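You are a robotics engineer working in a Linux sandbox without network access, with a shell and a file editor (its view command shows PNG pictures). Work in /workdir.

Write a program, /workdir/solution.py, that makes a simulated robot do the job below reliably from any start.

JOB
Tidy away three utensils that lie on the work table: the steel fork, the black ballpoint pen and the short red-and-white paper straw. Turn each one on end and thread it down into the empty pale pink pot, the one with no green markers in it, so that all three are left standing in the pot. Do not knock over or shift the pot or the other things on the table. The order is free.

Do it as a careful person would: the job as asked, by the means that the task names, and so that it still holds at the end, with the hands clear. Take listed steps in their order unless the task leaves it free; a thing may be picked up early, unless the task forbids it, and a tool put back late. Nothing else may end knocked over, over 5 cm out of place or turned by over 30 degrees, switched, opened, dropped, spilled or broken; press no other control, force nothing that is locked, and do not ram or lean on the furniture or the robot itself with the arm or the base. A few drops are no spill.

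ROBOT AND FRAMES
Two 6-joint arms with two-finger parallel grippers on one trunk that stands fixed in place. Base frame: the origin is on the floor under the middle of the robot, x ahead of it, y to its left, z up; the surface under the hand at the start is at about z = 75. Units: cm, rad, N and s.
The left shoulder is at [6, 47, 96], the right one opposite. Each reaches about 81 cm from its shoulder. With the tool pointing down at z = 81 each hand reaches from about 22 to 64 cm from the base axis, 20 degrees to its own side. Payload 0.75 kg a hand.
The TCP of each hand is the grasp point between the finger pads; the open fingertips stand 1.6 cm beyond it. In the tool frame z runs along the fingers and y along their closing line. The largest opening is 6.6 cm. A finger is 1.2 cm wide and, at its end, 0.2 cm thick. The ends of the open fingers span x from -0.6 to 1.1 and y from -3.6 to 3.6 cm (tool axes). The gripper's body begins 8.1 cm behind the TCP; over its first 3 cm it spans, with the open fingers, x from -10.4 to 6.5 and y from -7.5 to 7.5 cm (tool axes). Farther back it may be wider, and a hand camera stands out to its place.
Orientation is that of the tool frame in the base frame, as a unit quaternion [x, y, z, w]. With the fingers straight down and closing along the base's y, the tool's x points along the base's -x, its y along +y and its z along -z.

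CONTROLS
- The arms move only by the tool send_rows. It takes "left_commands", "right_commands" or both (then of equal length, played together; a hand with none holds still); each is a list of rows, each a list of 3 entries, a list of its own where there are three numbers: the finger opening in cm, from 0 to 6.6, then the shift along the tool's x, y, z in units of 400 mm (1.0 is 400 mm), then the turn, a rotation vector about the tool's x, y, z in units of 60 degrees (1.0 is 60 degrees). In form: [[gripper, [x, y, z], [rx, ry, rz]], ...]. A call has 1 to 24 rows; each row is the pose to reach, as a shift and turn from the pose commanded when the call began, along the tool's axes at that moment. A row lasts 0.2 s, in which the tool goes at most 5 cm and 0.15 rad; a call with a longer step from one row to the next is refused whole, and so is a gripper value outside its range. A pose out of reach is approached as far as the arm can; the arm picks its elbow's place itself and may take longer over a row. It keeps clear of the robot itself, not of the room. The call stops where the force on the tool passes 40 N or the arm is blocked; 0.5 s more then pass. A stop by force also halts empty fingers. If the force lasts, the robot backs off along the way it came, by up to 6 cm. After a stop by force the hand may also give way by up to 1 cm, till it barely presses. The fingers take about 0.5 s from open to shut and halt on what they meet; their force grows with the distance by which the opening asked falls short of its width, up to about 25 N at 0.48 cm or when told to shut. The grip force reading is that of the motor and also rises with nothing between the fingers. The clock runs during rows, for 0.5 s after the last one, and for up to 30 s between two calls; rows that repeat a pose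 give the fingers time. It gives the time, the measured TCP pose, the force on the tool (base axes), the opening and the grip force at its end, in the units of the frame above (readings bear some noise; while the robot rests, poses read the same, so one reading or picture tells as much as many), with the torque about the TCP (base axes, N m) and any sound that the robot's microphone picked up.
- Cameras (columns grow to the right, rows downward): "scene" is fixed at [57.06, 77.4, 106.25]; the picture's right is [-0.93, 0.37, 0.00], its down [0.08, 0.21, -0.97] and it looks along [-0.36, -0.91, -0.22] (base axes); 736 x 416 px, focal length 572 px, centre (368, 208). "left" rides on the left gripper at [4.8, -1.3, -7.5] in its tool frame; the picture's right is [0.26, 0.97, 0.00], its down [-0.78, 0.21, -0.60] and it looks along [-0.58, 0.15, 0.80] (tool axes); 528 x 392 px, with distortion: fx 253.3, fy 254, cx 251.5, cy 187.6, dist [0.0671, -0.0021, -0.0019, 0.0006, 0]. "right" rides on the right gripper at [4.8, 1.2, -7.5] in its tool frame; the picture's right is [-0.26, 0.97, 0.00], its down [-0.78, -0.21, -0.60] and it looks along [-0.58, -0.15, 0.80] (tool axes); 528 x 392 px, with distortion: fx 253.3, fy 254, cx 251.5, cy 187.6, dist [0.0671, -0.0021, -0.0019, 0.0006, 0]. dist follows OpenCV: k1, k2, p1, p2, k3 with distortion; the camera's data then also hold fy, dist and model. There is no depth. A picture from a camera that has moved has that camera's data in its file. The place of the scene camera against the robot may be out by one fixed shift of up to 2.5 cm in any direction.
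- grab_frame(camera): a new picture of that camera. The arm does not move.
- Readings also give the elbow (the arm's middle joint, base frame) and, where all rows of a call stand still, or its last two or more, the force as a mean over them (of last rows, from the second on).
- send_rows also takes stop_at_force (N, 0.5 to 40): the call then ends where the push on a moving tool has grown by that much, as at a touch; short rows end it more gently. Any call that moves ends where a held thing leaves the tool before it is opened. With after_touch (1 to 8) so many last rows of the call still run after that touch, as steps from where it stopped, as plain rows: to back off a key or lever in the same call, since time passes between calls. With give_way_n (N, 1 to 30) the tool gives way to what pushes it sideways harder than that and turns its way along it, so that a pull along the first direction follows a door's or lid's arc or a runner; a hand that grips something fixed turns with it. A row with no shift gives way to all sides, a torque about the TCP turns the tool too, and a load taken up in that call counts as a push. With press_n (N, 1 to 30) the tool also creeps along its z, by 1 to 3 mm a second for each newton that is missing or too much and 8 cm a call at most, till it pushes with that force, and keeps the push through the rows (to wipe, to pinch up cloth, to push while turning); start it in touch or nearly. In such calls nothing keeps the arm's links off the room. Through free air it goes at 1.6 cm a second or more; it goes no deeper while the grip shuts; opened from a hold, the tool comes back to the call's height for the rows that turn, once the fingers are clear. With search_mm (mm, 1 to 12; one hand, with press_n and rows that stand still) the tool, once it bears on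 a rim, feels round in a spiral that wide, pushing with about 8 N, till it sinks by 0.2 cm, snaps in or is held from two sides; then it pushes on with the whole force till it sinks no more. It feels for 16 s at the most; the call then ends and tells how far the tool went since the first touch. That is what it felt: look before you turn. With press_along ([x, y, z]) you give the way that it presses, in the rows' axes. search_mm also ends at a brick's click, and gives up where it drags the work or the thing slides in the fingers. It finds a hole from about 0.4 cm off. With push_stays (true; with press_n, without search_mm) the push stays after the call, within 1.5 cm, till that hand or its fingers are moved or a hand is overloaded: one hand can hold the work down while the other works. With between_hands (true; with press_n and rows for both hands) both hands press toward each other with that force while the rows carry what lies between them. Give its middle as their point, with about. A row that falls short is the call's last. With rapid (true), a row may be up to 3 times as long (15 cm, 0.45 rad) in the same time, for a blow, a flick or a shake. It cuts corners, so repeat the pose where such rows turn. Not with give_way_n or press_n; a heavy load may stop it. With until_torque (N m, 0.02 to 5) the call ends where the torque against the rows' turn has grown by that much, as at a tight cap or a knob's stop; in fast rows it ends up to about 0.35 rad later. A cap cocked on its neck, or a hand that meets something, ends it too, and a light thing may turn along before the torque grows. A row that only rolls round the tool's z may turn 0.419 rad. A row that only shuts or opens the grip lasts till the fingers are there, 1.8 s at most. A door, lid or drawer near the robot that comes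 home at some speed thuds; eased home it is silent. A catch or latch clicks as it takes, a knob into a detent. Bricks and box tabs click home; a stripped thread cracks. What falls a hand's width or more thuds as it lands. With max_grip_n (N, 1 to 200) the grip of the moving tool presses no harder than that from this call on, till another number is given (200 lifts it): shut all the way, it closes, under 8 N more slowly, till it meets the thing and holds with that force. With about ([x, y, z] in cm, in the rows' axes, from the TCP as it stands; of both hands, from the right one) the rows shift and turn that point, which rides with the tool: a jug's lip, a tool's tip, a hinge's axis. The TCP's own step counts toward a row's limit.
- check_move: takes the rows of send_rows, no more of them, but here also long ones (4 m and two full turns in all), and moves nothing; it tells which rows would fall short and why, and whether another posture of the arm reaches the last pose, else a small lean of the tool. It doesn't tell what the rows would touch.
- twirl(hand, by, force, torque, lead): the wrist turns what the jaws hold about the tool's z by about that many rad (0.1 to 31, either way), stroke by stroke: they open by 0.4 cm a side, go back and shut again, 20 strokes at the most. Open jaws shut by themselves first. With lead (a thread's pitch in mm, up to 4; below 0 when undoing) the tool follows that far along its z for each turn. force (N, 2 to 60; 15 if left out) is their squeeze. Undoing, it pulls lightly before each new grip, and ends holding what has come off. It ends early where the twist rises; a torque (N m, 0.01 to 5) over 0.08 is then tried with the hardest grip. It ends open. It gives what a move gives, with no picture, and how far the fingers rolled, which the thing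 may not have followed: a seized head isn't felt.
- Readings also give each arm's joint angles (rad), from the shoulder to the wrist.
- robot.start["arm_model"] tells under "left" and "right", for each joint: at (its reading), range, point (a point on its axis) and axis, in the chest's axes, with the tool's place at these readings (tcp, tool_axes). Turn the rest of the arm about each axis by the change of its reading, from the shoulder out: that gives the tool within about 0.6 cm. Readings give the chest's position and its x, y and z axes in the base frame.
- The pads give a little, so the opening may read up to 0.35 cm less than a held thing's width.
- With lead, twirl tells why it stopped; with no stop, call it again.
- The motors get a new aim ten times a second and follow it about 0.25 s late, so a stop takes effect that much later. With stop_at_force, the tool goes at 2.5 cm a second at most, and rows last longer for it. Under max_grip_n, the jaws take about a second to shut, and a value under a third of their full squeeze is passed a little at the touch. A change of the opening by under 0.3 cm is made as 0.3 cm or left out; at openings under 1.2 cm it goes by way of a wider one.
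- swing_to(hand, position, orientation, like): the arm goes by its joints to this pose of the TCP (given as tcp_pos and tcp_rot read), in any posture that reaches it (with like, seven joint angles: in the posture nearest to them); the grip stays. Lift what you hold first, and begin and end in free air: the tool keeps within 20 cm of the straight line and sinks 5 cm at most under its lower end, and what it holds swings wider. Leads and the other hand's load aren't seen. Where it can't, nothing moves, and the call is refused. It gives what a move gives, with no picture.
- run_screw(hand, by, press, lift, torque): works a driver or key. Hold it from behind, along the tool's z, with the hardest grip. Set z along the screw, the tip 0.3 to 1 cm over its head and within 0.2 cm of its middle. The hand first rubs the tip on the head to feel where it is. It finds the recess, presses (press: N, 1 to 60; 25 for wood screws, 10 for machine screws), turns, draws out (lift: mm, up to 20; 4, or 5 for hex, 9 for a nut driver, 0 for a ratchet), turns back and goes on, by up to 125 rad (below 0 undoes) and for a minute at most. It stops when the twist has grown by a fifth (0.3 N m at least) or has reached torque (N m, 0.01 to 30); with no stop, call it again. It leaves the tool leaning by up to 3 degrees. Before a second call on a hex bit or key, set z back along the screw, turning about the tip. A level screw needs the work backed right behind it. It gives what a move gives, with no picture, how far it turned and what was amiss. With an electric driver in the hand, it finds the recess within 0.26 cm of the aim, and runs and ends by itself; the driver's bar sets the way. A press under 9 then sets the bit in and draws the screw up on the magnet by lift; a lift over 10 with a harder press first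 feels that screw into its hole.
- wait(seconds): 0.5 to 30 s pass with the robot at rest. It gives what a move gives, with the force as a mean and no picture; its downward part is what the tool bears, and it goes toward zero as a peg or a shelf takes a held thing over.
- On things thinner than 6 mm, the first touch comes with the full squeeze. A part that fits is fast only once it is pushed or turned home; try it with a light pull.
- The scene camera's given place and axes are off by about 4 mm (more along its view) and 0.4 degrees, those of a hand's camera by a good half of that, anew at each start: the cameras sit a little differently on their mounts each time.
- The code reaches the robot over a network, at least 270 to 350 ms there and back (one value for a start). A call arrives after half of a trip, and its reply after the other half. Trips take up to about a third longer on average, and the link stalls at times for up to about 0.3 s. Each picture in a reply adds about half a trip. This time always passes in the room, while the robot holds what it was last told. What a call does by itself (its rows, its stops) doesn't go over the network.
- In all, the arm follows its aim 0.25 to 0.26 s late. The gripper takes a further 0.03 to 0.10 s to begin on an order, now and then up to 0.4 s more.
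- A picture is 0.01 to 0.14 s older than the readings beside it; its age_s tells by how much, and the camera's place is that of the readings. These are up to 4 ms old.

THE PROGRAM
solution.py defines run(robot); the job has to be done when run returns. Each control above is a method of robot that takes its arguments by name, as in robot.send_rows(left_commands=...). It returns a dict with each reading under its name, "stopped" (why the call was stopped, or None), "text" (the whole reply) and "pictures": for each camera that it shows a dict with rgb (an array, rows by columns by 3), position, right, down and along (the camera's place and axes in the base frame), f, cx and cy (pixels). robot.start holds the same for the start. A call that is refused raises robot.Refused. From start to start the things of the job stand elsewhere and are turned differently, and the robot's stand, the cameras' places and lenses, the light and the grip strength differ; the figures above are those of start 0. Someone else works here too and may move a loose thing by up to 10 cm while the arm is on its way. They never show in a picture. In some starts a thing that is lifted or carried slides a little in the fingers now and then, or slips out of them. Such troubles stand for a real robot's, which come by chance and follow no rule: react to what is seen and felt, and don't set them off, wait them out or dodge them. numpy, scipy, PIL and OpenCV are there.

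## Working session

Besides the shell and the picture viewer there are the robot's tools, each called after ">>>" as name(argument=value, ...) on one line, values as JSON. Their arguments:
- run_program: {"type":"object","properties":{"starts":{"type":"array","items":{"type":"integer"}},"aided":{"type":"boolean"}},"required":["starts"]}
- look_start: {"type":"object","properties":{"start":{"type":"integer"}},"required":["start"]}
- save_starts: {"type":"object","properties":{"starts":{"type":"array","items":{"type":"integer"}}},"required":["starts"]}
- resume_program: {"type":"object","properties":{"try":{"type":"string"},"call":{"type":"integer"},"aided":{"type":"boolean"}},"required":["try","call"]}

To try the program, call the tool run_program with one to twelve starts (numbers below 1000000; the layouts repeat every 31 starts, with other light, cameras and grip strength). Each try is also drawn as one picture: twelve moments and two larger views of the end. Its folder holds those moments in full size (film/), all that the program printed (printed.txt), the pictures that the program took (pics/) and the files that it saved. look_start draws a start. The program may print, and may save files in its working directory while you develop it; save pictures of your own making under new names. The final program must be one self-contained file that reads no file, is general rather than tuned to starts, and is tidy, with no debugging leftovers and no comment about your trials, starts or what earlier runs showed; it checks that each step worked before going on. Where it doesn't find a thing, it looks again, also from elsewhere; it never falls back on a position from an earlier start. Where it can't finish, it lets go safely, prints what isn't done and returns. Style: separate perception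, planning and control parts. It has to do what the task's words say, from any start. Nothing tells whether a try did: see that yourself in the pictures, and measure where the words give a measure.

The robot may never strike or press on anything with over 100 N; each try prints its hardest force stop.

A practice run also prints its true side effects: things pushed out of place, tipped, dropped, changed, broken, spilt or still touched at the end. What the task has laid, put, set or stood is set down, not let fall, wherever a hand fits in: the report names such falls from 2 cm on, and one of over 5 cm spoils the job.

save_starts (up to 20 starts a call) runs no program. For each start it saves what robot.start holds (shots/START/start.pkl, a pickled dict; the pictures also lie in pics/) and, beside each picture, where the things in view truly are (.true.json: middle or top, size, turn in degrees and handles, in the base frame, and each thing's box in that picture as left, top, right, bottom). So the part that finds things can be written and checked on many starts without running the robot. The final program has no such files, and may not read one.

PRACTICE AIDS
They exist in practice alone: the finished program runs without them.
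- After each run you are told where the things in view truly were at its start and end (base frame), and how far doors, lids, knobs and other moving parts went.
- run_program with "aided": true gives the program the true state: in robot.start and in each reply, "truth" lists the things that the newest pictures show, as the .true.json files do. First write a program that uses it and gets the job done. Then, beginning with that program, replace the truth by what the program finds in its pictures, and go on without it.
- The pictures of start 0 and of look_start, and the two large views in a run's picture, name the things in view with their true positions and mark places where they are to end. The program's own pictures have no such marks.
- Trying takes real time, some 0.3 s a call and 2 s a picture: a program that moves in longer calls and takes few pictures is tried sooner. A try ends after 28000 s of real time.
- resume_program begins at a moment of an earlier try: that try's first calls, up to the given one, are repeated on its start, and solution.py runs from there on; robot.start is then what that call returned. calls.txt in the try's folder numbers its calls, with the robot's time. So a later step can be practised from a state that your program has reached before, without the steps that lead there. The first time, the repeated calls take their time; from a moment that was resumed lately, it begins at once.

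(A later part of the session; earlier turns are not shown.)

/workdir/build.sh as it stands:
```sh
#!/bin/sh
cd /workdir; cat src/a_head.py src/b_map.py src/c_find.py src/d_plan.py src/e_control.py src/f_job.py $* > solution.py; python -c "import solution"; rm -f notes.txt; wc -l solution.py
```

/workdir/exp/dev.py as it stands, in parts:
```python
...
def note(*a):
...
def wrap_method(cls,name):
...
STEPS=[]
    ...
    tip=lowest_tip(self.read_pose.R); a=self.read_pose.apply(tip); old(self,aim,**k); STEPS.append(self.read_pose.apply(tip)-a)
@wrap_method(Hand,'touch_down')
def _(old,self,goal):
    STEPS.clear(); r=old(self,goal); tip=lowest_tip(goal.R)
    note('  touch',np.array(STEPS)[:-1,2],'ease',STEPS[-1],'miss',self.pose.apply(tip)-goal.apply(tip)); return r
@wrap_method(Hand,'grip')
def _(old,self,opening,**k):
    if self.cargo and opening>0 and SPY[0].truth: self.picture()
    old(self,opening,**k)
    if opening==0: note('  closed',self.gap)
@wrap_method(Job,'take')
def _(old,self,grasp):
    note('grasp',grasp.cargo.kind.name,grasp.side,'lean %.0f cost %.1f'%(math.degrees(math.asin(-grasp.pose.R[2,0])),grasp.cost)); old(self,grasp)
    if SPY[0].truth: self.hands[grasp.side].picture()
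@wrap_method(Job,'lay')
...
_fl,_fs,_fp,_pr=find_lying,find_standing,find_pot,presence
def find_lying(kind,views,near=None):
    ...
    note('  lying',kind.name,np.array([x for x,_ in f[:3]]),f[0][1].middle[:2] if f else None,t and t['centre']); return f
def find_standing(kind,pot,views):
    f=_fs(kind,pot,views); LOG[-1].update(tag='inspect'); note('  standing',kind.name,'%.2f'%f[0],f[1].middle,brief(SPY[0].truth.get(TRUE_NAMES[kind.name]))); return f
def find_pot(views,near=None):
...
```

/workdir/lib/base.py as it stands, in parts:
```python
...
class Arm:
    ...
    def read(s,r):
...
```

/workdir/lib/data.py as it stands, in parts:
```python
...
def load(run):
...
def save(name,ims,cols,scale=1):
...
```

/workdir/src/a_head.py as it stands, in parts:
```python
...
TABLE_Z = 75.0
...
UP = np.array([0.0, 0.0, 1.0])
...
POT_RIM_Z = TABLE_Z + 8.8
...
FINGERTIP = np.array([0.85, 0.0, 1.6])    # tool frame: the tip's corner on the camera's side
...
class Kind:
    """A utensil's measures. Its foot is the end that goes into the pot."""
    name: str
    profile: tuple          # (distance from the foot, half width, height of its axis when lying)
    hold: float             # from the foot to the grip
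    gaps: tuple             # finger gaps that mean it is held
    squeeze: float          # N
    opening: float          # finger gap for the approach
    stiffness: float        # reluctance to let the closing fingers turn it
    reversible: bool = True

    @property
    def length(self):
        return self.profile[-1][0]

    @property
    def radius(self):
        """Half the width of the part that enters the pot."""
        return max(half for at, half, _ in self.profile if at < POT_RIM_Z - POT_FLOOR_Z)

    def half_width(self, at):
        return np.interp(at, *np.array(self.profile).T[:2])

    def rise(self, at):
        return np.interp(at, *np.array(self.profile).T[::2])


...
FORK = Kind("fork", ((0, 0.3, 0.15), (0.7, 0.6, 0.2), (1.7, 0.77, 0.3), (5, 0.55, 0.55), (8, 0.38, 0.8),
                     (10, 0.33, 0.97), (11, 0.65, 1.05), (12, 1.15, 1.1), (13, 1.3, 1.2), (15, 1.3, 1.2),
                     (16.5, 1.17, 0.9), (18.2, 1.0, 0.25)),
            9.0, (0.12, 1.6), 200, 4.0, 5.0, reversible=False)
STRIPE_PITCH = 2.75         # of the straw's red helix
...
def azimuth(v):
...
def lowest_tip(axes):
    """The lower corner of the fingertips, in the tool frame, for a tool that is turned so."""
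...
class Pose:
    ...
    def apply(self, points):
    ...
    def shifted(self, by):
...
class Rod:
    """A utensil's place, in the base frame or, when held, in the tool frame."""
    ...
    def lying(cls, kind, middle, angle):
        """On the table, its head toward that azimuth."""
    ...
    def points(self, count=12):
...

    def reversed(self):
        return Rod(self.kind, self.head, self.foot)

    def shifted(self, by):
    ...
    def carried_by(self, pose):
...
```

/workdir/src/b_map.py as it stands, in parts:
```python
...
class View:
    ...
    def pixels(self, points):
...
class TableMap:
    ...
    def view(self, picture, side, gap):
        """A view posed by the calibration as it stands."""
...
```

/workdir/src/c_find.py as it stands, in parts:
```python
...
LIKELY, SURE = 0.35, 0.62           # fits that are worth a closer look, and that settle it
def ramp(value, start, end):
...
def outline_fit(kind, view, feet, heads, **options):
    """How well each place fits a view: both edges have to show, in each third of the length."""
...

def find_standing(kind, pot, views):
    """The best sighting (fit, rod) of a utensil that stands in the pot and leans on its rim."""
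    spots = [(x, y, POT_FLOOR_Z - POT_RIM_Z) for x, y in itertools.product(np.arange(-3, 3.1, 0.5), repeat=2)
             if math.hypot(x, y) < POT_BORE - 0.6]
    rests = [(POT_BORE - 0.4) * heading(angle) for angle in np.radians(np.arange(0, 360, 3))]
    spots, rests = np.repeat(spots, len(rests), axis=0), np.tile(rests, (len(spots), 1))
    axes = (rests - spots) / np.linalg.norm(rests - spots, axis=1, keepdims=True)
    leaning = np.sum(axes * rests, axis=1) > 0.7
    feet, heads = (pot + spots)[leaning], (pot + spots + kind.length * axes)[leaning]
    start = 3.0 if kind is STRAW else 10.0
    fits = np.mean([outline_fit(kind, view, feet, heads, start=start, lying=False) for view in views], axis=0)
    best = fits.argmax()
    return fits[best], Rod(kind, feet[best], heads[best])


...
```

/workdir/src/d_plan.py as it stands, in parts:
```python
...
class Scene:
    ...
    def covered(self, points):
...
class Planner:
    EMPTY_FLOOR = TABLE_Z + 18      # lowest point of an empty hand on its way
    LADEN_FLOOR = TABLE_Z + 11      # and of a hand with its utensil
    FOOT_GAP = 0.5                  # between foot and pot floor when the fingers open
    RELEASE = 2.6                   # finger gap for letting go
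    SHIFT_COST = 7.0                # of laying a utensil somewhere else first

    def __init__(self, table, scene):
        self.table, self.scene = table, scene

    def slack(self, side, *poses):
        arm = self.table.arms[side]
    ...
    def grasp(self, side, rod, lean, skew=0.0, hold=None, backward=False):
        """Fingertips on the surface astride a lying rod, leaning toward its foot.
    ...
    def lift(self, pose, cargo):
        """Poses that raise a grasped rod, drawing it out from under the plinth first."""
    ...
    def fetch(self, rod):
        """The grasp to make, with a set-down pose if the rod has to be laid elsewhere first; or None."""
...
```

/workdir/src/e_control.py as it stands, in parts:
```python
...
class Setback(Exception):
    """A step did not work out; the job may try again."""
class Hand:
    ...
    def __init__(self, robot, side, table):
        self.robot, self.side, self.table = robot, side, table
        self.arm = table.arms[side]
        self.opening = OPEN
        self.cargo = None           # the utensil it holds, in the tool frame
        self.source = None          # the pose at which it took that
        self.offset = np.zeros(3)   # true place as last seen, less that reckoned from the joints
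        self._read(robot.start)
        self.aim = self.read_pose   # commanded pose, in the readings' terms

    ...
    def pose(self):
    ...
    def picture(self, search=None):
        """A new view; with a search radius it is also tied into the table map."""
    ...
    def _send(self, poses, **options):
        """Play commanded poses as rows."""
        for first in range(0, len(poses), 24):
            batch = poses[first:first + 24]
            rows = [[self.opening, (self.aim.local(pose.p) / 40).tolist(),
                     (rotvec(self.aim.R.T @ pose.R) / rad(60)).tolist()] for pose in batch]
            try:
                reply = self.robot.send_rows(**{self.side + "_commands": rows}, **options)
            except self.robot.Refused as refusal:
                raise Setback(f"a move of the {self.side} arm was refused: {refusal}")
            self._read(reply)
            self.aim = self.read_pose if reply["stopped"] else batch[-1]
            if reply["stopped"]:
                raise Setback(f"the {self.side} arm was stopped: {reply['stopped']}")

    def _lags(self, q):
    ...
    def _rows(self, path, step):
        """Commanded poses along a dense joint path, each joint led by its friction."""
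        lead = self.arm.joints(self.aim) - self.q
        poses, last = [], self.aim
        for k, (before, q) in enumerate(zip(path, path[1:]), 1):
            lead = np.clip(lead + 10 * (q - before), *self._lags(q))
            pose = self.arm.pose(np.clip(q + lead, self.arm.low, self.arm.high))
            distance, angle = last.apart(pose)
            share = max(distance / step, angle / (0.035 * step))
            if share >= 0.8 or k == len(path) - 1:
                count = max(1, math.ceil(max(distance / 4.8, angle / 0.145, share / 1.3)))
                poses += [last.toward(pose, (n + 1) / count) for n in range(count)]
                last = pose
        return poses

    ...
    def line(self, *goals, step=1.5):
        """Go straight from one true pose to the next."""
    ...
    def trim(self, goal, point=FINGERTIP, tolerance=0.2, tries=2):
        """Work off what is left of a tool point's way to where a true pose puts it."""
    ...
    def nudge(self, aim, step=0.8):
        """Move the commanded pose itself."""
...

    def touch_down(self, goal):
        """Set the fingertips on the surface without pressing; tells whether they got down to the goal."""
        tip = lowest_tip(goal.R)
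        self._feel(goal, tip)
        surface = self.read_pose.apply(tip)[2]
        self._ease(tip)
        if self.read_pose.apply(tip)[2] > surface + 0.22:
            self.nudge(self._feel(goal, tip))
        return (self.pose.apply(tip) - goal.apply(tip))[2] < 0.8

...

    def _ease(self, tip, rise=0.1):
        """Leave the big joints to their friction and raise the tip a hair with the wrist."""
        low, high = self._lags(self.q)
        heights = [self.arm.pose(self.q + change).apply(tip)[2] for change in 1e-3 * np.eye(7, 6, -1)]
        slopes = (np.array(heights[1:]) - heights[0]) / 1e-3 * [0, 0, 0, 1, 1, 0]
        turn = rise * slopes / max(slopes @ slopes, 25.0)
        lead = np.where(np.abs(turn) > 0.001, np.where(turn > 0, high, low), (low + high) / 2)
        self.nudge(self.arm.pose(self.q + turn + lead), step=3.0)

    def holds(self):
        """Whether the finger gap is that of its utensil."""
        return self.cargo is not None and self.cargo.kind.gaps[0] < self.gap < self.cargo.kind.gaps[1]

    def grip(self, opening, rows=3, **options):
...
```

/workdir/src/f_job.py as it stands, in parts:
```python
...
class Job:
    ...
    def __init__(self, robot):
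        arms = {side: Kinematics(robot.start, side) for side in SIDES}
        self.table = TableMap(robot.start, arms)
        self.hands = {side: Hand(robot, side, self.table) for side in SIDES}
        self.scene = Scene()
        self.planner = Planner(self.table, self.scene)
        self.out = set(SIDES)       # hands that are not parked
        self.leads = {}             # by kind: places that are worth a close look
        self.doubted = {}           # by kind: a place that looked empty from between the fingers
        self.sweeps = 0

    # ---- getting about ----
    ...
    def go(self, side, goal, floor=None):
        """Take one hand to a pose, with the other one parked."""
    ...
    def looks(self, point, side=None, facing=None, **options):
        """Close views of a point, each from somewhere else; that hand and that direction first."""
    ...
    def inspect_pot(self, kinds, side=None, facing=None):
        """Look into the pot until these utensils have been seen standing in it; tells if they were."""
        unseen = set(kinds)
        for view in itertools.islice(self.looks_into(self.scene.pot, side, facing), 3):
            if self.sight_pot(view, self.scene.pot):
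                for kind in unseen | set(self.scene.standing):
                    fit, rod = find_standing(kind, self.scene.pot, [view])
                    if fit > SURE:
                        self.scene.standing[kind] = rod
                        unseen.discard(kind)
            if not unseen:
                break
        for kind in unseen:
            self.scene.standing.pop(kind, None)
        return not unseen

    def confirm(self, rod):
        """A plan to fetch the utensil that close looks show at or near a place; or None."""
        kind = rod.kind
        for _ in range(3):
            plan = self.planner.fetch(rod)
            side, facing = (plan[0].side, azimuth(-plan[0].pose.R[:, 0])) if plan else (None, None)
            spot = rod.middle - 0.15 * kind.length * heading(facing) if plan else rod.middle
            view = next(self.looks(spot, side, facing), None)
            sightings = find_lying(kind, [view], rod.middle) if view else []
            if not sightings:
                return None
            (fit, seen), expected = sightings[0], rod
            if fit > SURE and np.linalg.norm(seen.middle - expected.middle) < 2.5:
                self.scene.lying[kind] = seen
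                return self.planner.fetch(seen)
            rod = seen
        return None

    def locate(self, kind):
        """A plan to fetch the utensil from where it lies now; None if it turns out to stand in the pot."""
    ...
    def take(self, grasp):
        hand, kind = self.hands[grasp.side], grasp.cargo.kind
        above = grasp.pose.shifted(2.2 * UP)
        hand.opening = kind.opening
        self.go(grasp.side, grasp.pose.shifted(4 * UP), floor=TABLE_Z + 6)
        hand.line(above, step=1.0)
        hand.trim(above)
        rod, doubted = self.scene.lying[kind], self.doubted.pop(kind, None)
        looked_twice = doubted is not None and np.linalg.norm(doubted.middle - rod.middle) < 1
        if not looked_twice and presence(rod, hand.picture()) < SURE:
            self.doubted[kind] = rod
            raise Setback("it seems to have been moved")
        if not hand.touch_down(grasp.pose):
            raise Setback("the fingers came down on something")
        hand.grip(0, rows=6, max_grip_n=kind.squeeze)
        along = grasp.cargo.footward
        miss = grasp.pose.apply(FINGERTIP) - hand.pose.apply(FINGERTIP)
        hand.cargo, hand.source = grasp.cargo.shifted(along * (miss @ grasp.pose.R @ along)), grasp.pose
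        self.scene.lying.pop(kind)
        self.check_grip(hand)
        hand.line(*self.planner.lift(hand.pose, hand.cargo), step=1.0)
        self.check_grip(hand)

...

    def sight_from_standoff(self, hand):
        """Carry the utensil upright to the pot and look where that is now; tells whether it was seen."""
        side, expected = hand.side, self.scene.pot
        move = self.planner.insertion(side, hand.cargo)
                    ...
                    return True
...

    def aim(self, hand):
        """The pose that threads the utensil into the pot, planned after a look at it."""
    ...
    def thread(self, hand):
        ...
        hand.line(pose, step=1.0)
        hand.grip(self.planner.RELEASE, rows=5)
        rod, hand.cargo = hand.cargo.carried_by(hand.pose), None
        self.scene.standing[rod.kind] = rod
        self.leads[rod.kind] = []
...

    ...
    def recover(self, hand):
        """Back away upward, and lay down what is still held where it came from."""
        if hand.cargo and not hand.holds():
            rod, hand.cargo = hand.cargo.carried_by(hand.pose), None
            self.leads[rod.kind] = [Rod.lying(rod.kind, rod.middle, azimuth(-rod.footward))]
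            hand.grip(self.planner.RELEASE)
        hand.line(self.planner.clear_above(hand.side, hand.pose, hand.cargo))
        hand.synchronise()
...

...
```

>>> run_program(starts=[63,71,73], aided=true)

```text
start 63: the program ran to its end; ended at 136 s after 60 calls; force stops 0; side effects: none; picture: runs/013_start63/film.png
truly, at the start (base frame, cm): fork middle [45.1, -3.5, 75.8], turned 0.0 degrees; pot top [34.0, 10.4, 75.7], turned 180.0 degrees; ballpoint pen middle [30.9, 38.4, 75.4], turned -63.0 degrees; paper straw middle [58.0, 12.3, 75.6], turned 174.0 degrees; pen pot middle [34.0, 10.4, 79.4], turned 180.0 degrees; record card middle [54.8, 1.4, 75.1], turned -88.0 degrees; used glove middle [54.1, 29.8, 76.4]; scent menu middle [57.0, 29.7, 75.1], turned -88.0 degrees; instruction card middle [58.5, 16.3, 75.2], turned -90.0 degrees; scent menu middle [59.0, 17.0, 75.1], turned -91.0 degrees; metal sheet middle [58.3, 22.4, 75.0], turned -89.0 degrees; jigger middle [67.3, -0.3, 79.3], turned -90.0 degrees; ink pad middle [51.0, 57.5, 75.8], turned -90.0 degrees
truly, at the end (base frame, cm): fork middle [44.9, -1.2, 75.8], turned 8.0 degrees; pot top [34.0, 10.4, 75.7], turned 180.0 degrees; ballpoint pen middle [30.9, 38.4, 75.4], turned -63.0 degrees; paper straw middle [58.0, 12.3, 75.6], turned 174.0 degrees; pen pot middle [34.0, 10.4, 79.4], turned 180.0 degrees; record card middle [54.8, 1.5, 75.1], turned -88.0 degrees; jigger middle [67.3, -0.3, 79.3], turned -90.0 degrees; instruction card middle [58.5, 16.3, 75.2], turned -90.0 degrees; scent menu middle [59.0, 17.0, 75.1], turned -91.0 degrees; metal sheet middle [58.3, 22.4, 75.0], turned -89.0 degrees; scent strip middle [68.2, 14.1, 75.2], turned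 95.0 degrees; wipe sachet middle [70.9, -8.3, 75.1], turned 172.0 degrees; crumpled tissue middle [74.0, -0.3, 76.3]; spray button middle [67.5, -24.4, 85.4], slid to -0.0 (shut 0.0, open 0.4); spray head middle [67.5, -24.4, 80.1], turned -50.0 degrees; used glove middle [54.1, 29.8, 76.4]
truly, parts that move: dial turns from 0 (shut) to 355 (open) degrees: 0 at the start, 0 to 0 on the way, 0 at the end; spray button slides from 0 (shut) to 4 (open) mm: -0 at the start, -0 to -0 on the way, -0 at the end

start 71: the program ran to its end; ended at 183 s after 82 calls; force stops 0; side effects: none; picture: runs/013_start71/film.png
truly, at the start (base frame, cm): fork middle [45.1, -8.5, 75.8], turned 0.0 degrees; pot top [28.7, 3.3, 75.7], turned 96.0 degrees; ballpoint pen middle [38.1, 20.0, 75.4], turned -154.0 degrees; paper straw middle [62.3, 12.1, 75.6], turned -46.0 degrees; used glove middle [54.1, 24.8, 76.4]; scent menu middle [57.0, 24.7, 75.1], turned -88.0 degrees; pen pot middle [28.7, 3.3, 79.4], turned 96.0 degrees; metal sheet middle [58.3, 17.4, 75.0], turned -89.0 degrees; scent menu middle [59.0, 12.0, 75.1], turned -91.0 degrees; instruction card middle [58.5, 11.3, 75.2], turned -90.0 degrees; ink pad middle [51.0, 52.5, 75.8], turned -90.0 degrees; mixing glass middle [74.1, 24.6, 83.2], turned -90.0 degrees; record card middle [54.8, -3.6, 75.1], turned -88.0 degrees; scent strip middle [68.2, 9.1, 75.2], turned 95.0 degrees; wick middle [77.0, 12.1, 81.8], turned -90.0 degrees; putty lump middle [74.4, 42.2, 75.9], turned 16.0 degrees
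truly, at the end (base frame, cm): fork middle [42.7, -7.2, 75.3], turned -3.0 degrees; pot top [28.7, 3.3, 75.7], turned 96.0 degrees; ballpoint pen middle [38.1, 20.0, 75.4], turned -154.0 degrees; paper straw middle [62.3, 12.1, 75.6], turned -46.0 degrees; pen pot middle [28.7, 3.3, 79.4], turned 96.0 degrees; record card middle [54.8, -3.5, 75.1], turned -88.0 degrees; instruction card middle [58.5, 11.3, 75.2], turned -90.0 degrees; scent menu middle [59.0, 12.0, 75.1], turned -91.0 degrees; metal sheet middle [58.3, 17.4, 75.0], turned -89.0 degrees; jigger middle [67.3, -5.2, 79.3], turned -90.0 degrees; used glove middle [54.1, 24.8, 76.4]; scent strip middle [68.2, 9.1, 75.2], turned 95.0 degrees; scent menu middle [57.0, 24.7, 75.1], turned -88.0 degrees; rubber stamp middle [44.5, 63.5, 78.9], turned -90.0 degrees; wipe sachet middle [70.9, -13.3, 75.1], turned 172.0 degrees; scent strip middle [72.7, 8.3, 75.0], turned 98.0 degrees
truly, parts that move: dial turns from 0 (shut) to 355 (open) degrees: 0 at the start, 0 to 0 on the way, 0 at the end; spray button slides from 0 (shut) to 4 (open) mm: -0 at the start, -0 to -0 on the way, -0 at the end

start 73: the program ran to its end; ended at 184 s after 68 calls; force stops 0; side effects: none; picture: runs/013_start73/film.png
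truly, at the start (base frame, cm): fork middle [50.1, -3.5, 75.8], turned 0.0 degrees; pot top [34.4, 9.5, 75.7], turned 172.0 degrees; ballpoint pen middle [38.5, 26.3, 75.4], turned 160.0 degrees; paper straw middle [58.8, 17.7, 75.6], turned -84.0 degrees; pen pot middle [34.4, 9.5, 79.4], turned 172.0 degrees; used glove middle [59.1, 29.8, 76.4]; scent menu middle [62.0, 29.7, 75.1], turned -88.0 degrees; metal sheet middle [63.3, 22.4, 75.0], turned -89.0 degrees; record card middle [59.8, 1.4, 75.1], turned -88.0 degrees; ink pad middle [56.0, 57.5, 75.8], turned -90.0 degrees; instruction card middle [63.5, 16.3, 75.2], turned -90.0 degrees; scent menu middle [64.0, 17.0, 75.1], turned -91.0 degrees; rubber stamp middle [49.5, 68.5, 78.9], turned -90.0 degrees; mixing glass middle [79.1, 29.6, 83.2], turned -90.0 degrees; jigger middle [72.3, -0.3, 79.3], turned -90.0 degrees; spray button middle [72.5, -24.4, 85.4], slid to -0.0 (shut 0.0, open 0.4)
truly, at the end (base frame, cm): fork middle [47.4, 0.0, 75.8], turned 18.0 degrees; pot top [34.4, 9.5, 75.7], turned 172.0 degrees; ballpoint pen middle [38.5, 26.3, 75.4], turned 160.0 degrees; paper straw middle [58.8, 17.7, 75.6], turned -84.0 degrees; record card middle [59.8, 1.5, 75.1], turned -88.0 degrees; pen pot middle [34.4, 9.5, 79.4], turned 172.0 degrees; jigger middle [72.3, -0.3, 79.3], turned -90.0 degrees; instruction card middle [63.5, 16.3, 75.2], turned -90.0 degrees; scent menu middle [64.0, 17.0, 75.1], turned -91.0 degrees; metal sheet middle [63.3, 22.4, 75.0], turned -89.0 degrees; wipe sachet middle [75.9, -8.3, 75.1], turned 172.0 degrees; scent strip middle [73.2, 14.1, 75.2], turned 95.0 degrees; crumpled tissue middle [79.0, -0.3, 76.3]; spray button middle [72.5, -24.4, 85.4],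 slid to -0.0 (shut 0.0, open 0.4); spray head middle [72.5, -24.4, 80.1], turned -50.0 degrees; spray bottle middle [72.5, -24.4, 79.0], turned -50.0 degrees
truly, parts that move: spray button slides from 0 (shut) to 4 (open) mm: -0 at the start, -0 to -0 on the way, -0 at the end
```

```bash
cd /workdir; for s in 63 71 73; do echo; echo == $s; grep -v " pot \|insert\|carry\|lying\|presence\|grasp\|MOVED" runs/013_start$s/notes.txt | sed -E 's/ +/ /g; s/^ //' | awk '$2=="."{ if($NF>78.5) printf "%s(%s/%s r%s) ", $3,$(NF-6),$(NF-4),$(NF-2); next} /touch/{next} {print ""; printf "%s | ", $0}'; done
```

```text
== 63

41 SQUEEZE 5 | 
57 closed 0.78 | 0.78(1/4 r1) 
60 send_rows STOPPED stopped in row 12 (right hand): the held thing left the tool; the commanded pose is now the measured one | 0.0(0/7 r-10) 
60 the right arm was stopped: stopped in row 12 (right hand): the held thing left the tool; the commanded pose is now the measured one | 
== 71

41 SQUEEZE 5 | 
56 closed 0.82 | 
57 send_rows STOPPED stopped in row 5 (right hand): the held thing left the tool; the commanded pose is now the measured one | 0.0(0/4 r-0) 
57 the right arm was stopped: stopped in row 5 (right hand): the held thing left the tool; the commanded pose is now the measured one | 
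62 SQUEEZE 8 | 
75 closed 0.82 | 0.82(0/4 r-0) 0.82(42/30 r-32) 0.82(60/65 r-3) 0.82(60/64 r-0) 0.82(46/33 r-32) 
82 send_rows STOPPED stopped in row 5 (right hand): the held thing left the tool; the commanded pose is now the measured one | 0.0(175/24 r-31) 
82 the right arm was stopped: stopped in row 5 (right hand): the held thing left the tool; the commanded pose is now the measured one | 
== 73

41 SQUEEZE 5 | 
55 closed 0.68 | 0.68(0/4 r-0) 0.68(33/23 r-28) 0.68(56/59 r-15) 0.68(57/65 r-0) 0.68(46/40 r-28) 0.68(11/8 r-11) 0.68(3/5 r0) 0.68(31/21 r-27) 0.68(55/58 r-16) 0.68(55/65 r-0) 0.68(48/40 r-28) 
68 send_rows STOPPED stopped in row 24 (right hand): the held thing left the tool; the commanded pose is now the measured one | 0.0(0/8 r-11) 
68 the right arm was stopped: stopped in row 24 (right hand): the held thing left the tool; the commanded pose is now the measured one | 
```

```bash
cd /workdir && cat > lib/t18.py <<'E'
import glob,re,numpy as np
for f in sorted(glob.glob('/workdir/keep/notes_011*.txt')):
    L=open(f).read().split('\n'); G=[]
    for l in L:
        if 'grasp' in l: G.append([l.split()[2][0],[]])
        m=re.search(r'carry gap (\S+) true-pred\(tool\) \[([^\]]*)\] tilt (\S+) pred (\S+) foot z (\S+) pred (\S+)',l)
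        if m: G[-1][1].append([float(m[1]),*map(float,m[2].split()),float(m[3]),float(m[4]),float(m[5])-float(m[6])])
    out=[]
    for k,a in G:
        a=np.array(a)
        if len(a)<4: continue
        lo=a[a[:,5]<15]; up=a[a[:,5]>50]
        s='%s:%.1f'%(k,np.abs(up[:,1:4]-up[0,1:4])[::2].max())
        if len(lo)==2: s+='/%.1f'%np.abs(lo[1,1:4]-lo[0,1:4]).max()
        out.append(s)
    print(f[-6:-4],' '.join(out))
E
python lib/t18.py; grep -h "" runs/009_*/printed.txt | sort | uniq -c
```

```text
62 s:0.1/0.1 s:0.1/0.2 s:0.1/0.1 s:0.1/0.1 s:0.1/0.1 p:0.2/0.2 p:0.1
63 s:0.1/0.1 s:0.1/0.2 s:0.3/0.2 s:0.3/0.1 s:0.3/0.3 p:0.1/0.4 p:0.1/0.2 p:0.1/0.0 p:0.1/0.3 p:0.2/0.1 f:0.1 s:0.2/0.5 s:0.1/0.3 s:0.5/0.4 s:0.1/0.2 s:0.2/0.2 p:0.2/0.3 p:0.2/0.2 p:0.1/0.1 p:0.0/0.2 p:0.1/0.2
64 s:0.1/0.1 s:0.1/0.1 s:0.1/0.0
65 s:0.0/0.1 s:0.1/0.0 s:0.1/0.0 s:0.1/0.0 s:0.1/0.0 p:0.0
66 s:0.1/0.0 s:0.1/0.1 s:0.1/0.1 s:0.1/0.1 p:0.1/0.0 p:0.1/0.1 p:0.1/0.0 p:0.1/0.1 p:0.1/0.2
67 s:0.0/0.1 s:0.1/0.5 s:0.1/0.1 s:0.2/0.1
68 s:0.2/0.1 s:0.1/0.2 p:0.3/0.3 p:0.1/0.1 p:0.2/0.1 p:0.1/0.1
69 s:0.1/0.1 s:0.3/0.3 s:0.2/0.3
70 s:0.0/0.0 s:0.1/0.1 s:0.0/0.1 s:0.1/0.1 p:0.1/0.0 p:0.1/0.1 p:0.1/0.1 p:0.1/0.1
71 s:0.3/0.6 s:0.1/0.0 s:0.1/0.3 s:0.1/0.3 s:0.1/0.1 p:0.3/0.3 p:0.1/0.0 p:0.1/0.4 p:0.1/0.0 p:0.1/0.1 f:0.1
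72 s:0.1/0.1 s:0.1/0.1 s:0.1/0.0 s:0.1/0.1 s:0.1/0.0 p:0.1/0.1 p:0.1/0.0 p:0.1/0.1 p:0.1/0.1 p:0.1/0.0 f:0.0/0.1 f:0.1/0.1 f:0.1/0.1 s:0.1/0.1 s:0.1/0.0 s:0.1/0.0 s:0.1/0.1 s:0.1/0.0 p:0.1/0.0 p:0.1/0.0 p:0.1/0.1 f:0.1/0.1 f:0.1/0.1 f:0.1/0.0 f:0.1/0.1 f:0.1/0.1
73 s:0.1/0.2 s:0.1/0.3 s:0.1/0.4 s:0.4/0.4 s:0.1/0.2 p:0.3/0.4 p:0.1/0.1 p:0.3/0.2 p:0.1/0.4 p:0.1/0.2 f:0.1
      3 fork: the right arm was stopped: stopped in row 5 (right hand): the held thing left the tool; the commanded pose is now the measured one
      1 fork: the right arm was stopped: stopped in row 6 (right hand): the held thing left the tool; the commanded pose is now the measured one
      1 straw: the fingers came down on something
```

```bash
cd /workdir && cat > lib/t19.py <<'E'
import glob,re,numpy as np
np.set_printoptions(precision=2,suppress=True,linewidth=200)
for s in (63,67,68,69,71,73):
    L=open(f'/workdir/keep/notes_011_start{s}.txt').read().split('\n'); G=[]
    for l in L:
        if 'grasp' in l: G.append([l.split()[2][0],float(l.split()[5]),[]])
        m=re.search(r'carry gap (\S+) true-pred\(tool\) \[([^\]]*)\] tilt (\S+) pred (\S+) foot z (\S+) pred (\S+)',l)
        if m: G[-1][2].append([float(m[1]),*map(float,m[2].split()),float(m[3]),float(m[4]),float(m[5])-float(m[6])])
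    for k,lean,a in G[:12]:
        a=np.array(a)
        if len(a)<10 or k=='f': continue
        c=np.radians(90-lean); along=np.array([-np.sin(c),0,np.cos(c)]); down=np.array([np.cos(c),0,np.sin(c)])
        v=a[:,1:4]
        print(s,k,'lift->lay along %.2f down %.2f y %.2f tilt %d->%d'%((v[-1]-v[0])@along,(v[-1]-v[0])@down,(v[-1]-v[0])[1],a[0,4],a[-1,4]),'| up along',(v[1:-1]-v[1])@along,'tilt',(a[1:-1,4]-a[1:-1,5]).astype(int)) if abs(v[-1]-v[0]).max()>0.25 else None
E
python lib/t19.py
```

```text
63 s lift->lay along 0.33 down 0.11 y 0.04 tilt 0->1 | up along [0.   0.24 0.13 0.38 0.34 0.38 0.27 0.43] tilt [2 2 2 3 3 3 3 3]
63 p lift->lay along 0.30 down 0.23 y 0.03 tilt 1->0 | up along [ 0.    0.12  0.07  0.12  0.04  0.13 -0.01  0.25] tilt [1 1 1 1 1 1 1 1]
63 p lift->lay along 0.20 down 0.19 y -0.14 tilt 30->60 | up along [0.   0.14 0.01 0.13 0.03 0.17 0.03 0.2 ] tilt [13  6 13  6 13  6 14  6]
67 s lift->lay along 0.55 down 0.15 y 0.01 tilt 0->1 | up along [ 0.   -0.02 -0.09  0.05 -0.03  0.04  0.02  0.15] tilt [4 4 4 4 4 4 5 6]
68 p lift->lay along 0.34 down 0.19 y -0.02 tilt 0->1 | up along [ 0.   -0.15  0.23  0.13  0.15  0.12  0.26  0.18] tilt [1 1 1 1 1 1 1 1]
69 s lift->lay along 0.30 down 0.18 y -0.07 tilt 1->0 | up along [0.   0.07 0.11 0.04 0.22 0.25 0.19 0.35] tilt [2 2 3 2 3 3 3 3]
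69 s lift->lay along 0.17 down 0.24 y -0.02 tilt 2->0 | up along [ 0.    0.01  0.22 -0.07 -0.09 -0.07 -0.04 -0.06] tilt [8 8 8 8 8 8 8 8]
71 s lift->lay along 0.62 down 0.30 y 0.02 tilt 1->1 | up along [ 0.   -0.19 -0.03 -0.02  0.11  0.17  0.29  0.19] tilt [4 4 4 4 4 4 4 4]
71 s lift->lay along 0.32 down 0.12 y -0.05 tilt 1->1 | up along [ 0.   -0.03  0.09 -0.01  0.11 -0.    0.07 -0.04] tilt [1 2 1 1 1 1 1 1]
71 s lift->lay along 0.28 down 0.16 y -0.08 tilt 1->1 | up along [ 0.   -0.17 -0.09 -0.03  0.03 -0.08  0.13  0.03] tilt [2 2 3 3 3 3 3 3]
71 p lift->lay along 0.46 down 0.02 y 0.04 tilt 21->1 | up along [ 0.   -0.08  0.08  0.12  0.14  0.33  0.3   0.4 ] tilt [1 1 0 1 0 1 1 1]
71 p lift->lay along 0.44 down 0.20 y 0.00 tilt 61->61 | up along [ 0.   -0.01  0.05 -0.05  0.09  0.01  0.01  0.2 ] tilt [13  8 12  8 12  8 12  8]
73 s lift->lay along 0.24 down 0.17 y 0.01 tilt 1->0 | up along [0.   0.05 0.01 0.07 0.06 0.09 0.02 0.09] tilt [6 6 6 6 6 6 6 6]
73 s lift->lay along 0.36 down -0.22 y -0.08 tilt 1->4 | up along [ 0.    0.08 -0.05 -0.    0.09  0.12  0.04  0.13] tilt [3 4 3 3 4 4 4 4]
73 s lift->lay along 0.51 down 0.09 y -0.04 tilt 2->1 | up along [0.   0.01 0.04 0.15 0.36 0.43 0.39 0.46] tilt [-1  0  0  0  2  2  2  2]
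73 p lift->lay along 0.50 down 0.16 y -0.12 tilt 2->1 | up along [0.   0.29 0.13 0.26 0.33 0.54 0.45 0.48] tilt [1 1 1 1 1 1 1 1]
73 p lift->lay along 0.22 down 0.32 y -0.04 tilt 90->61 | up along [ 0.    0.13 -0.    0.06  0.08  0.13  0.15  0.19] tilt [11  4 12  4 12  4 12  5]
```

```bash
cd /workdir && grep "carry" runs/012_start63/notes.txt | head -3; cat > lib/t20.py <<'E'
exec(open('/workdir/lib/data.py').read())
V=[v for v in load('/workdir/runs/012_start71') if v.e.get('tag')=='inspect']
ims=[]
for v in V:
    pot=find_pot([v],np.array([28.7,3.3,POT_RIM_Z]))[0][1]
    fit,rod=find_standing(FORK,pot,[v]); im=v.rgb.copy()
    p=np.int32(v.pixels(rod.points(2))); cv2.line(im,tuple(p[0]),tuple(p[1]),(0,255,0),1); print(fit); ims.append(im)
V=[v for v in load('/workdir/runs/012_start63') if v.e.get('tag')=='carry' and v.gap<0.2]+[v for v in load('/workdir/runs/012_start73') if v.e.get('tag')=='carry' and 0.02<v.gap<0.2]+[v for v in load('/workdir/runs/012_start71') if v.e.get('tag')=='carry' and 0.02<v.gap<0.2]
ims+=[v.rgb for v in V]
save('a.png',ims,3,0.9)
E
python lib/t20.py
```

```text
 57    carry gap 0.75 true-pred(tool) [-0.62  0.08  0.43] tilt 0 pred 4 foot z 78.1 pred 78.3
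 61    carry gap 0.08 true-pred(tool) [0.31 0.46 0.85] tilt 87 pred 59 foot z 84.9 pred 86.1
 85    carry gap 0.6 true-pred(tool) [-0.15  0.    1.27] tilt 175 pred 5 foot z 76.9 pred 78.6
0.5227173103386795
0.16083914404502814
0.7149933735413121
```

View /workdir/v/a.png

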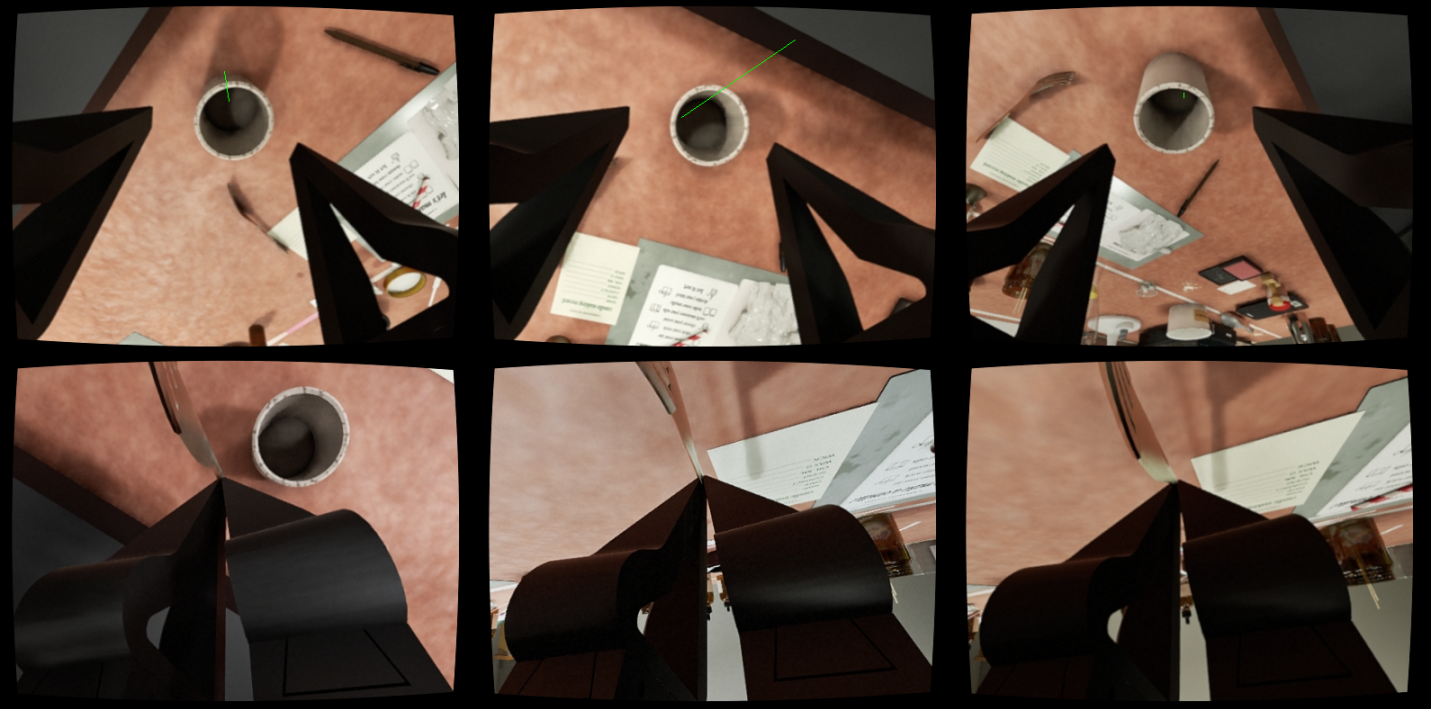

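```bash
cd /workdir && python - <<'E'
def sub(p,*pairs):
    s=open(p).read()
    for a,b in pairs:
        assert s.count(a)==1,(p,a,s.count(a))
        s=s.replace(a,b)
    open(p,'w').write(s)
sub('src/a_head.py',("9.0, (0.12, 1.6), 200, 4.0, 5.0, reversible=False)","9.0, (0.02, 1.6), 200, 4.0, 5.0, reversible=False)"),
 ("# finger gaps that mean it is held","# finger gaps that mean it is held, by its edges or its faces"))
sub('src/c_find.py',("def find_standing(kind, pot, views):","def find_standing(kind, pot, view):"),
("""    fits = np.mean([outline_fit(kind, view, feet, heads, start=start, lying=False) for view in views], axis=0)
""","""    sights = heads - view.camera.p
    broadside = np.linalg.norm(np.cross(axes[leaning], sights), axis=1) / np.linalg.norm(sights, axis=1)
    fits = outline_fit(kind, view, feet, heads, start=start, lying=False) * ramp(broadside, 0.1, 0.35)
"""))
sub('src/d_plan.py',("FOOT_GAP = 0.5 ","FOOT_GAP = 0.9 "))
s=open('src/e_control.py').read()
old=s[s.index("    def touch_down"):s.index("    def _ease")]
sub('src/e_control.py',(old,'''    def touch_down(self, goal, hover):
        """Set the fingertips on the surface, or a hair over it; tells whether they got down to the goal."""
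        tip = lowest_tip(goal.R)
        arrival = self._feel(goal, tip)
        surface = self.read_pose.apply(tip)[2]
        if not hover:
            self.nudge(arrival)
        else:
            self._ease(tip)
            if self.read_pose.apply(tip)[2] > surface + 0.22:
                return self.touch_down(goal, hover=False)
        return (self.pose.apply(tip) - goal.apply(tip))[2] < 0.8

    def _feel(self, goal, tip, step=0.15):
        """Go down in small steps until the tip stays put for longer than friction alone explains.

        Gives the command that brought it there.
        """
        self.line(goal.shifted(2 * UP), goal.shifted(0.6 * UP), step=0.6)
        arrival, stalls = self.aim, 0
        while stalls < 3 and (self.pose.apply(tip) - goal.apply(tip))[2] > -0.8:
            before = self.read_pose.apply(tip)[2]
            self.nudge(self.aim.shifted(-step * UP))
            sank = before - self.read_pose.apply(tip)[2] > 0.35 * step
            arrival, stalls = (self.aim, 0) if sank else (arrival, stalls + 1)
        return arrival

'''),
("""        self.source = None          # the pose at which it took that
""","""        self.source = None          # the pose at which it took that
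        self.slipped = False        # whether that has left the fingers
"""),
("""            if reply["stopped"]:
""","""            if reply["stopped"]:
                self.slipped = self.slipped or "left the tool" in reply["stopped"]
"""),
("""            share = max(distance / step, angle / (0.035 * step))
            if share >= 0.8 or k == len(path) - 1:
                count = max(1, math.ceil(max(distance / 4.8, angle / 0.145, share / 1.3)))""",
"""            share = max(distance / step, angle / min(0.06 * step, 0.15))
            if share >= 0.85 or k == len(path) - 1:
                count = max(1, math.ceil(max(distance / 4.8, angle / 0.147, share / 1.3)))"""),
("""    def holds(self):
""","""    def clasp(self, cargo, source):
        \"\"\"Shut the fingers on a utensil; tells whether they hold it, and opens them again if not.\"\"\"
        self.cargo, self.source, self.slipped = cargo, source, False
        self.grip(0, rows=6, max_grip_n=cargo.kind.squeeze)
        if not self.holds():
            self.release(cargo.kind.opening)
        return self.cargo is not None

    def release(self, opening):
        \"\"\"Open the fingers; gives the place of what they held.\"\"\"
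        rod, self.cargo = self.cargo.carried_by(self.pose), None
        self.grip(opening, rows=5)
        return rod

    def holds(self):
"""),
("return self.cargo is not None and self.cargo.kind.gaps[0]","return self.cargo.kind.gaps[0]"))
s=open('src/f_job.py').read()
sub('src/f_job.py',
("find_standing(kind, self.scene.pot, [view])","find_standing(kind, self.scene.pot, view)"),
(s[s.index("        if not hand.touch_down(grasp.pose):"):s.index("    def sight_from_standoff")],
'''        if not self.touch_down(hand, grasp.pose):
            raise Setback("the fingers came down on something")
        along = grasp.cargo.footward
        miss = grasp.pose.apply(FINGERTIP) - hand.pose.apply(FINGERTIP)
        if not hand.clasp(grasp.cargo.shifted(along * (miss @ grasp.pose.R @ along)), grasp.pose):
            raise Setback("the fingers missed it")
        self.scene.lying.pop(kind)
        hand.line(*self.planner.lift(hand.pose, hand.cargo), step=1.0)
        self.check_grip(hand)

    def touch_down(self, hand, pose):
        """Over cards the fingertips stay just clear, so as not to drag them."""
        tips = pose.apply([FINGERTIP + (0, y, 0) for y in (-2, 0, 2)])
        return hand.touch_down(pose, hover=self.scene.covered(tips).any())

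    @staticmethod
    def check_grip(hand):
        if not hand.holds():
            raise Setback("it is no longer between the fingers")

    def lay(self, hand, pose):
        """Set the utensil down flat on the table."""
        self.go(hand.side, pose.shifted(3 * UP), floor=TABLE_Z + 6)
        hand.trim(pose.shifted(3 * UP))
        held = hand.holds()
        self.touch_down(hand, pose)
        rod = hand.release(hand.cargo.kind.opening).on_table()
        self.scene.lying[rod.kind], self.leads[rod.kind] = rod, [rod]
        if held:
            self.laid[rod.kind] = rod
        hand.line(hand.pose.shifted(4 * UP), step=1.0)

'''),
("""        hand.grip(self.planner.RELEASE, rows=5)
        rod, hand.cargo = hand.cargo.carried_by(hand.pose), None
""","""        rod = hand.release(self.planner.RELEASE)
"""),
("""        if hand.cargo and not hand.holds():
            rod, hand.cargo = hand.cargo.carried_by(hand.pose), None
            self.leads[rod.kind] = [Rod.lying(rod.kind, rod.middle, azimuth(-rod.footward))]
            hand.grip(self.planner.RELEASE)
""","""        if hand.cargo and hand.slipped:
            rod = hand.release(self.planner.RELEASE)
            self.leads[rod.kind] = [rod.on_table()]
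"""),
("""        self.sweeps = 0
""","""        self.laid = {}              # by kind: where a hand has just set it down
        self.sweeps = 0
"""),
("""            view = next(self.looks(spot, side, facing), None)
            sightings = find_lying(kind, [view], rod.middle) if view else []
            if not sightings:
                return None
            (fit, seen), expected = sightings[0], rod
            if fit > SURE and np.linalg.norm(seen.middle - expected.middle) < 2.5:
                self.scene.lying[kind] = seen
                return self.planner.fetch(seen)
            rod = seen
        return None
""","""            view = next(self.looks(spot, side, facing), None)
            sightings = find_lying(kind, [view], rod.middle) if view else []
            laid = self.laid.pop(kind, None)
            if not sightings:
                return None
            fit, seen = sightings[0]
            if np.linalg.norm(seen.middle - rod.middle) < 2.5 and (fit > SURE or laid):
                self.scene.lying[kind] = seen if fit > SURE else laid
                return self.planner.fetch(self.scene.lying[kind])
            rod = seen
        return None
"""))
sub('src/a_head.py',("""    def reversed(self):
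""","""    def on_table(self):
        \"\"\"Laid flat below where it is.\"\"\"
        return Rod.lying(self.kind, self.middle, azimuth(self.head - self.foot))

    def reversed(self):
"""))
s=open('exp/dev.py').read()
sub('exp/dev.py',
(s[s.index("@wrap_method(Hand,'touch_down')"):s.index("@wrap_method(Job,'take')")],
"""@wrap_method(Hand,'touch_down')
def _(old,self,goal,hover):
    STEPS.clear(); r=old(self,goal,hover); tip=lowest_tip(goal.R)
    note('  touch',np.array(STEPS)[:-1,2],'ease' if hover else 'back',STEPS[-1],'miss',self.pose.apply(tip)-goal.apply(tip)); return r
@wrap_method(Hand,'grip')
def _(old,self,opening,**k):
    old(self,opening,**k)
    if opening==0: note('  closed',self.gap)
@wrap_method(Hand,'release')
def _(old,self,opening):
    if SPY[0].truth: self.picture()
    return old(self,opening)
"""),
("def find_standing(kind,pot,views):\n    f=_fs(kind,pot,views)","def find_standing(kind,pot,view):\n    f=_fs(kind,pot,view)"))
E
cat lib/plan_test.py; sed -n 1,30p lib/t9.py
```

```text
import pickle,json,time,sys
for f in ('a_head','b_map','d_plan'): exec(open(f'src/{f}.py').read())
np.set_printoptions(suppress=True,precision=1,linewidth=160)
NAMES={'paper straw':STRAW,'ballpoint pen':PEN,'fork':FORK}
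def truth(s):
    th={}
    for c in ['scene','left','right']:
        for t in json.load(open(f'shots/{s}/pics/000_{c}.true.json'))['things']: th.setdefault(t['name'],t)
    return th
def rod_of(t,k):
    c=np.array(t['centre'],float); u=heading(rad(t['yaw'])); c[2]=t['foot_top_z'][0]+k.rise(0)
    return Rod(k,c+u*k.length/2,c-u*k.length/2)
def clutter(th):
    x,y=TableMap.AREA.mesh(); c=np.zeros(x.shape,np.uint8)
    for n in ('metal sheet','record card','ink pad'):
        if n in th:
            t=th[n]; u=heading(rad(t['yaw'])); dx,dy=x-t['centre'][0],y-t['centre'][1]
            c|=(abs(dx*u[0]+dy*u[1])<t['size'][0]/2+1)&(abs(dy*u[0]-dx*u[1])<t['size'][1]/2+1)
    t=np.zeros(x.shape,bool)
    for n,(p,r,h) in talls(th).items():
        if n!='glass': t|=np.hypot(x-p[0],y-p[1])<r
    return c>0,t
def talls(th):
    f=th['fork']; R=rot_z(rad(f['yaw']))[:2,:2]
    return {n:(R@(np.array(c)-[45.1,-8.5])+f['centre'][:2],r,h) for n,c,r,h in (('jigger',(67.3,-5.2),2.0,83.5),('glass',(74.1,24.6),4.25,91.4),('spray',(67.5,-29.4),1.6,85.6),('amber',(77,11),4,95))}
def tall(th,pose):
    pts=pose.apply(np.vstack([BODY,finger_points(4.0)])); d=99
    for p,r,h in talls(th).values(): d=min(d,np.hypot(np.maximum(np.hypot(*(pts[:,:2]-p).T)-r,0),np.maximum(pts[:,2]-h,0)).min())
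    return d
if __name__=='__main__':
  for s in range(31):
    st=pickle.load(open(f'shots/{s}/start.pkl','rb')); th=truth(s)
    arms={x:Kinematics(st,x) for x in SIDES}; table=TableMap(st,arms)
    sc=Scene(np.r_[th['pen pot']['centre'][:2],POT_RIM_Z],{k:rod_of(th[n],k) for n,k in NAMES.items()}); P=Planner(table,sc); sc.set_clutter(*clutter(th)); out='%2d'%s
    for k in (STRAW,PEN,FORK):
        t=time.time(); g=P.pick(sc.lying[k])
        if not g or g.cost>P.SHIFT_COST+4:
            sh=P.shift(sc.lying[k])
            if sh and (not g or sh[0].cost<g.cost):
                new=sh[0].cargo.carried_by(sh[1]); new.head[2]=new.foot[2]; out+=' | SHIFT %s (%.1f<%.1f) %s cl%.1f'%(sh[0].side[0],sh[0].cost,g.cost if g else 99,new.middle[:2]-sc.lying[k].middle[:2],sc.hand_clearance(sh[0].pose,k.opening,k)); sc.lying[k]=new; g=P.pick(new)
        if not g: out+=' | NONE '+k.name; continue
        rod=sc.lying.pop(k); i=P.insertion(g.side,g.cargo); r=g.cargo.carried_by(g.pose); ri=g.cargo.carried_by(i.pose)
        skew=math.degrees(math.asin(np.cross(rod.footward,heading(azimuth(r.footward)))[2]))
        h=azimuth(i.pose.R[:,2])
        out+=' | %s a%2.0f sk%3.0f c%4.1f cl%3.1f; h%4.0f b%2.0f c%3.1f cl%.1f T%2.0f'%(g.side[0],math.degrees(math.asin(-g.pose.R[2,0])),skew,g.cost,sc.hand_clearance(g.pose,k.opening),math.degrees(h),math.degrees(math.acos(-i.pose.R[2,2])),i.cost,sc.hand_clearance(i.pose,2.6),min(tall(th,g.pose),tall(th,i.pose)))
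        foot=sc.pot-(POT_BORE-k.radius)*heading(h); foot[2]=POT_FLOOR_Z+0.3; rim=sc.pot+(POT_BORE-k.radius)*heading(h)
        sc.standing[k]=Rod(k,foot,foot+k.length*unit(rim-foot))
    print(out)
exec(open('lib/data.py').read())
from multiprocessing import Pool
cv2.setNumThreads(1)
def job(run):
    V=load(run); out=run[-7:]; st=''
    for i,v in enumerate(V):
        if V[i-1].e.get('tag')=='in':
            c=np.array(v.e['truth']['pen pot']['centre']); p=find_pot([v],c)[0][1]
            st+=' ||'
            for k in (STRAW,PEN,FORK):
                fit,rod=find_standing(k,p,[v]); t=v.e['truth'][TN[k.name]]
                st+=' %.2f'%fit
                if t['tilt']>20: st+='[%.1f]'%np.linalg.norm(rod.middle-p*[1,1,0]-t['centre']+c*[1,1,0])
    return out+st
with Pool(2) as p:
    for o in p.map(job,RUNS): print(o)
```

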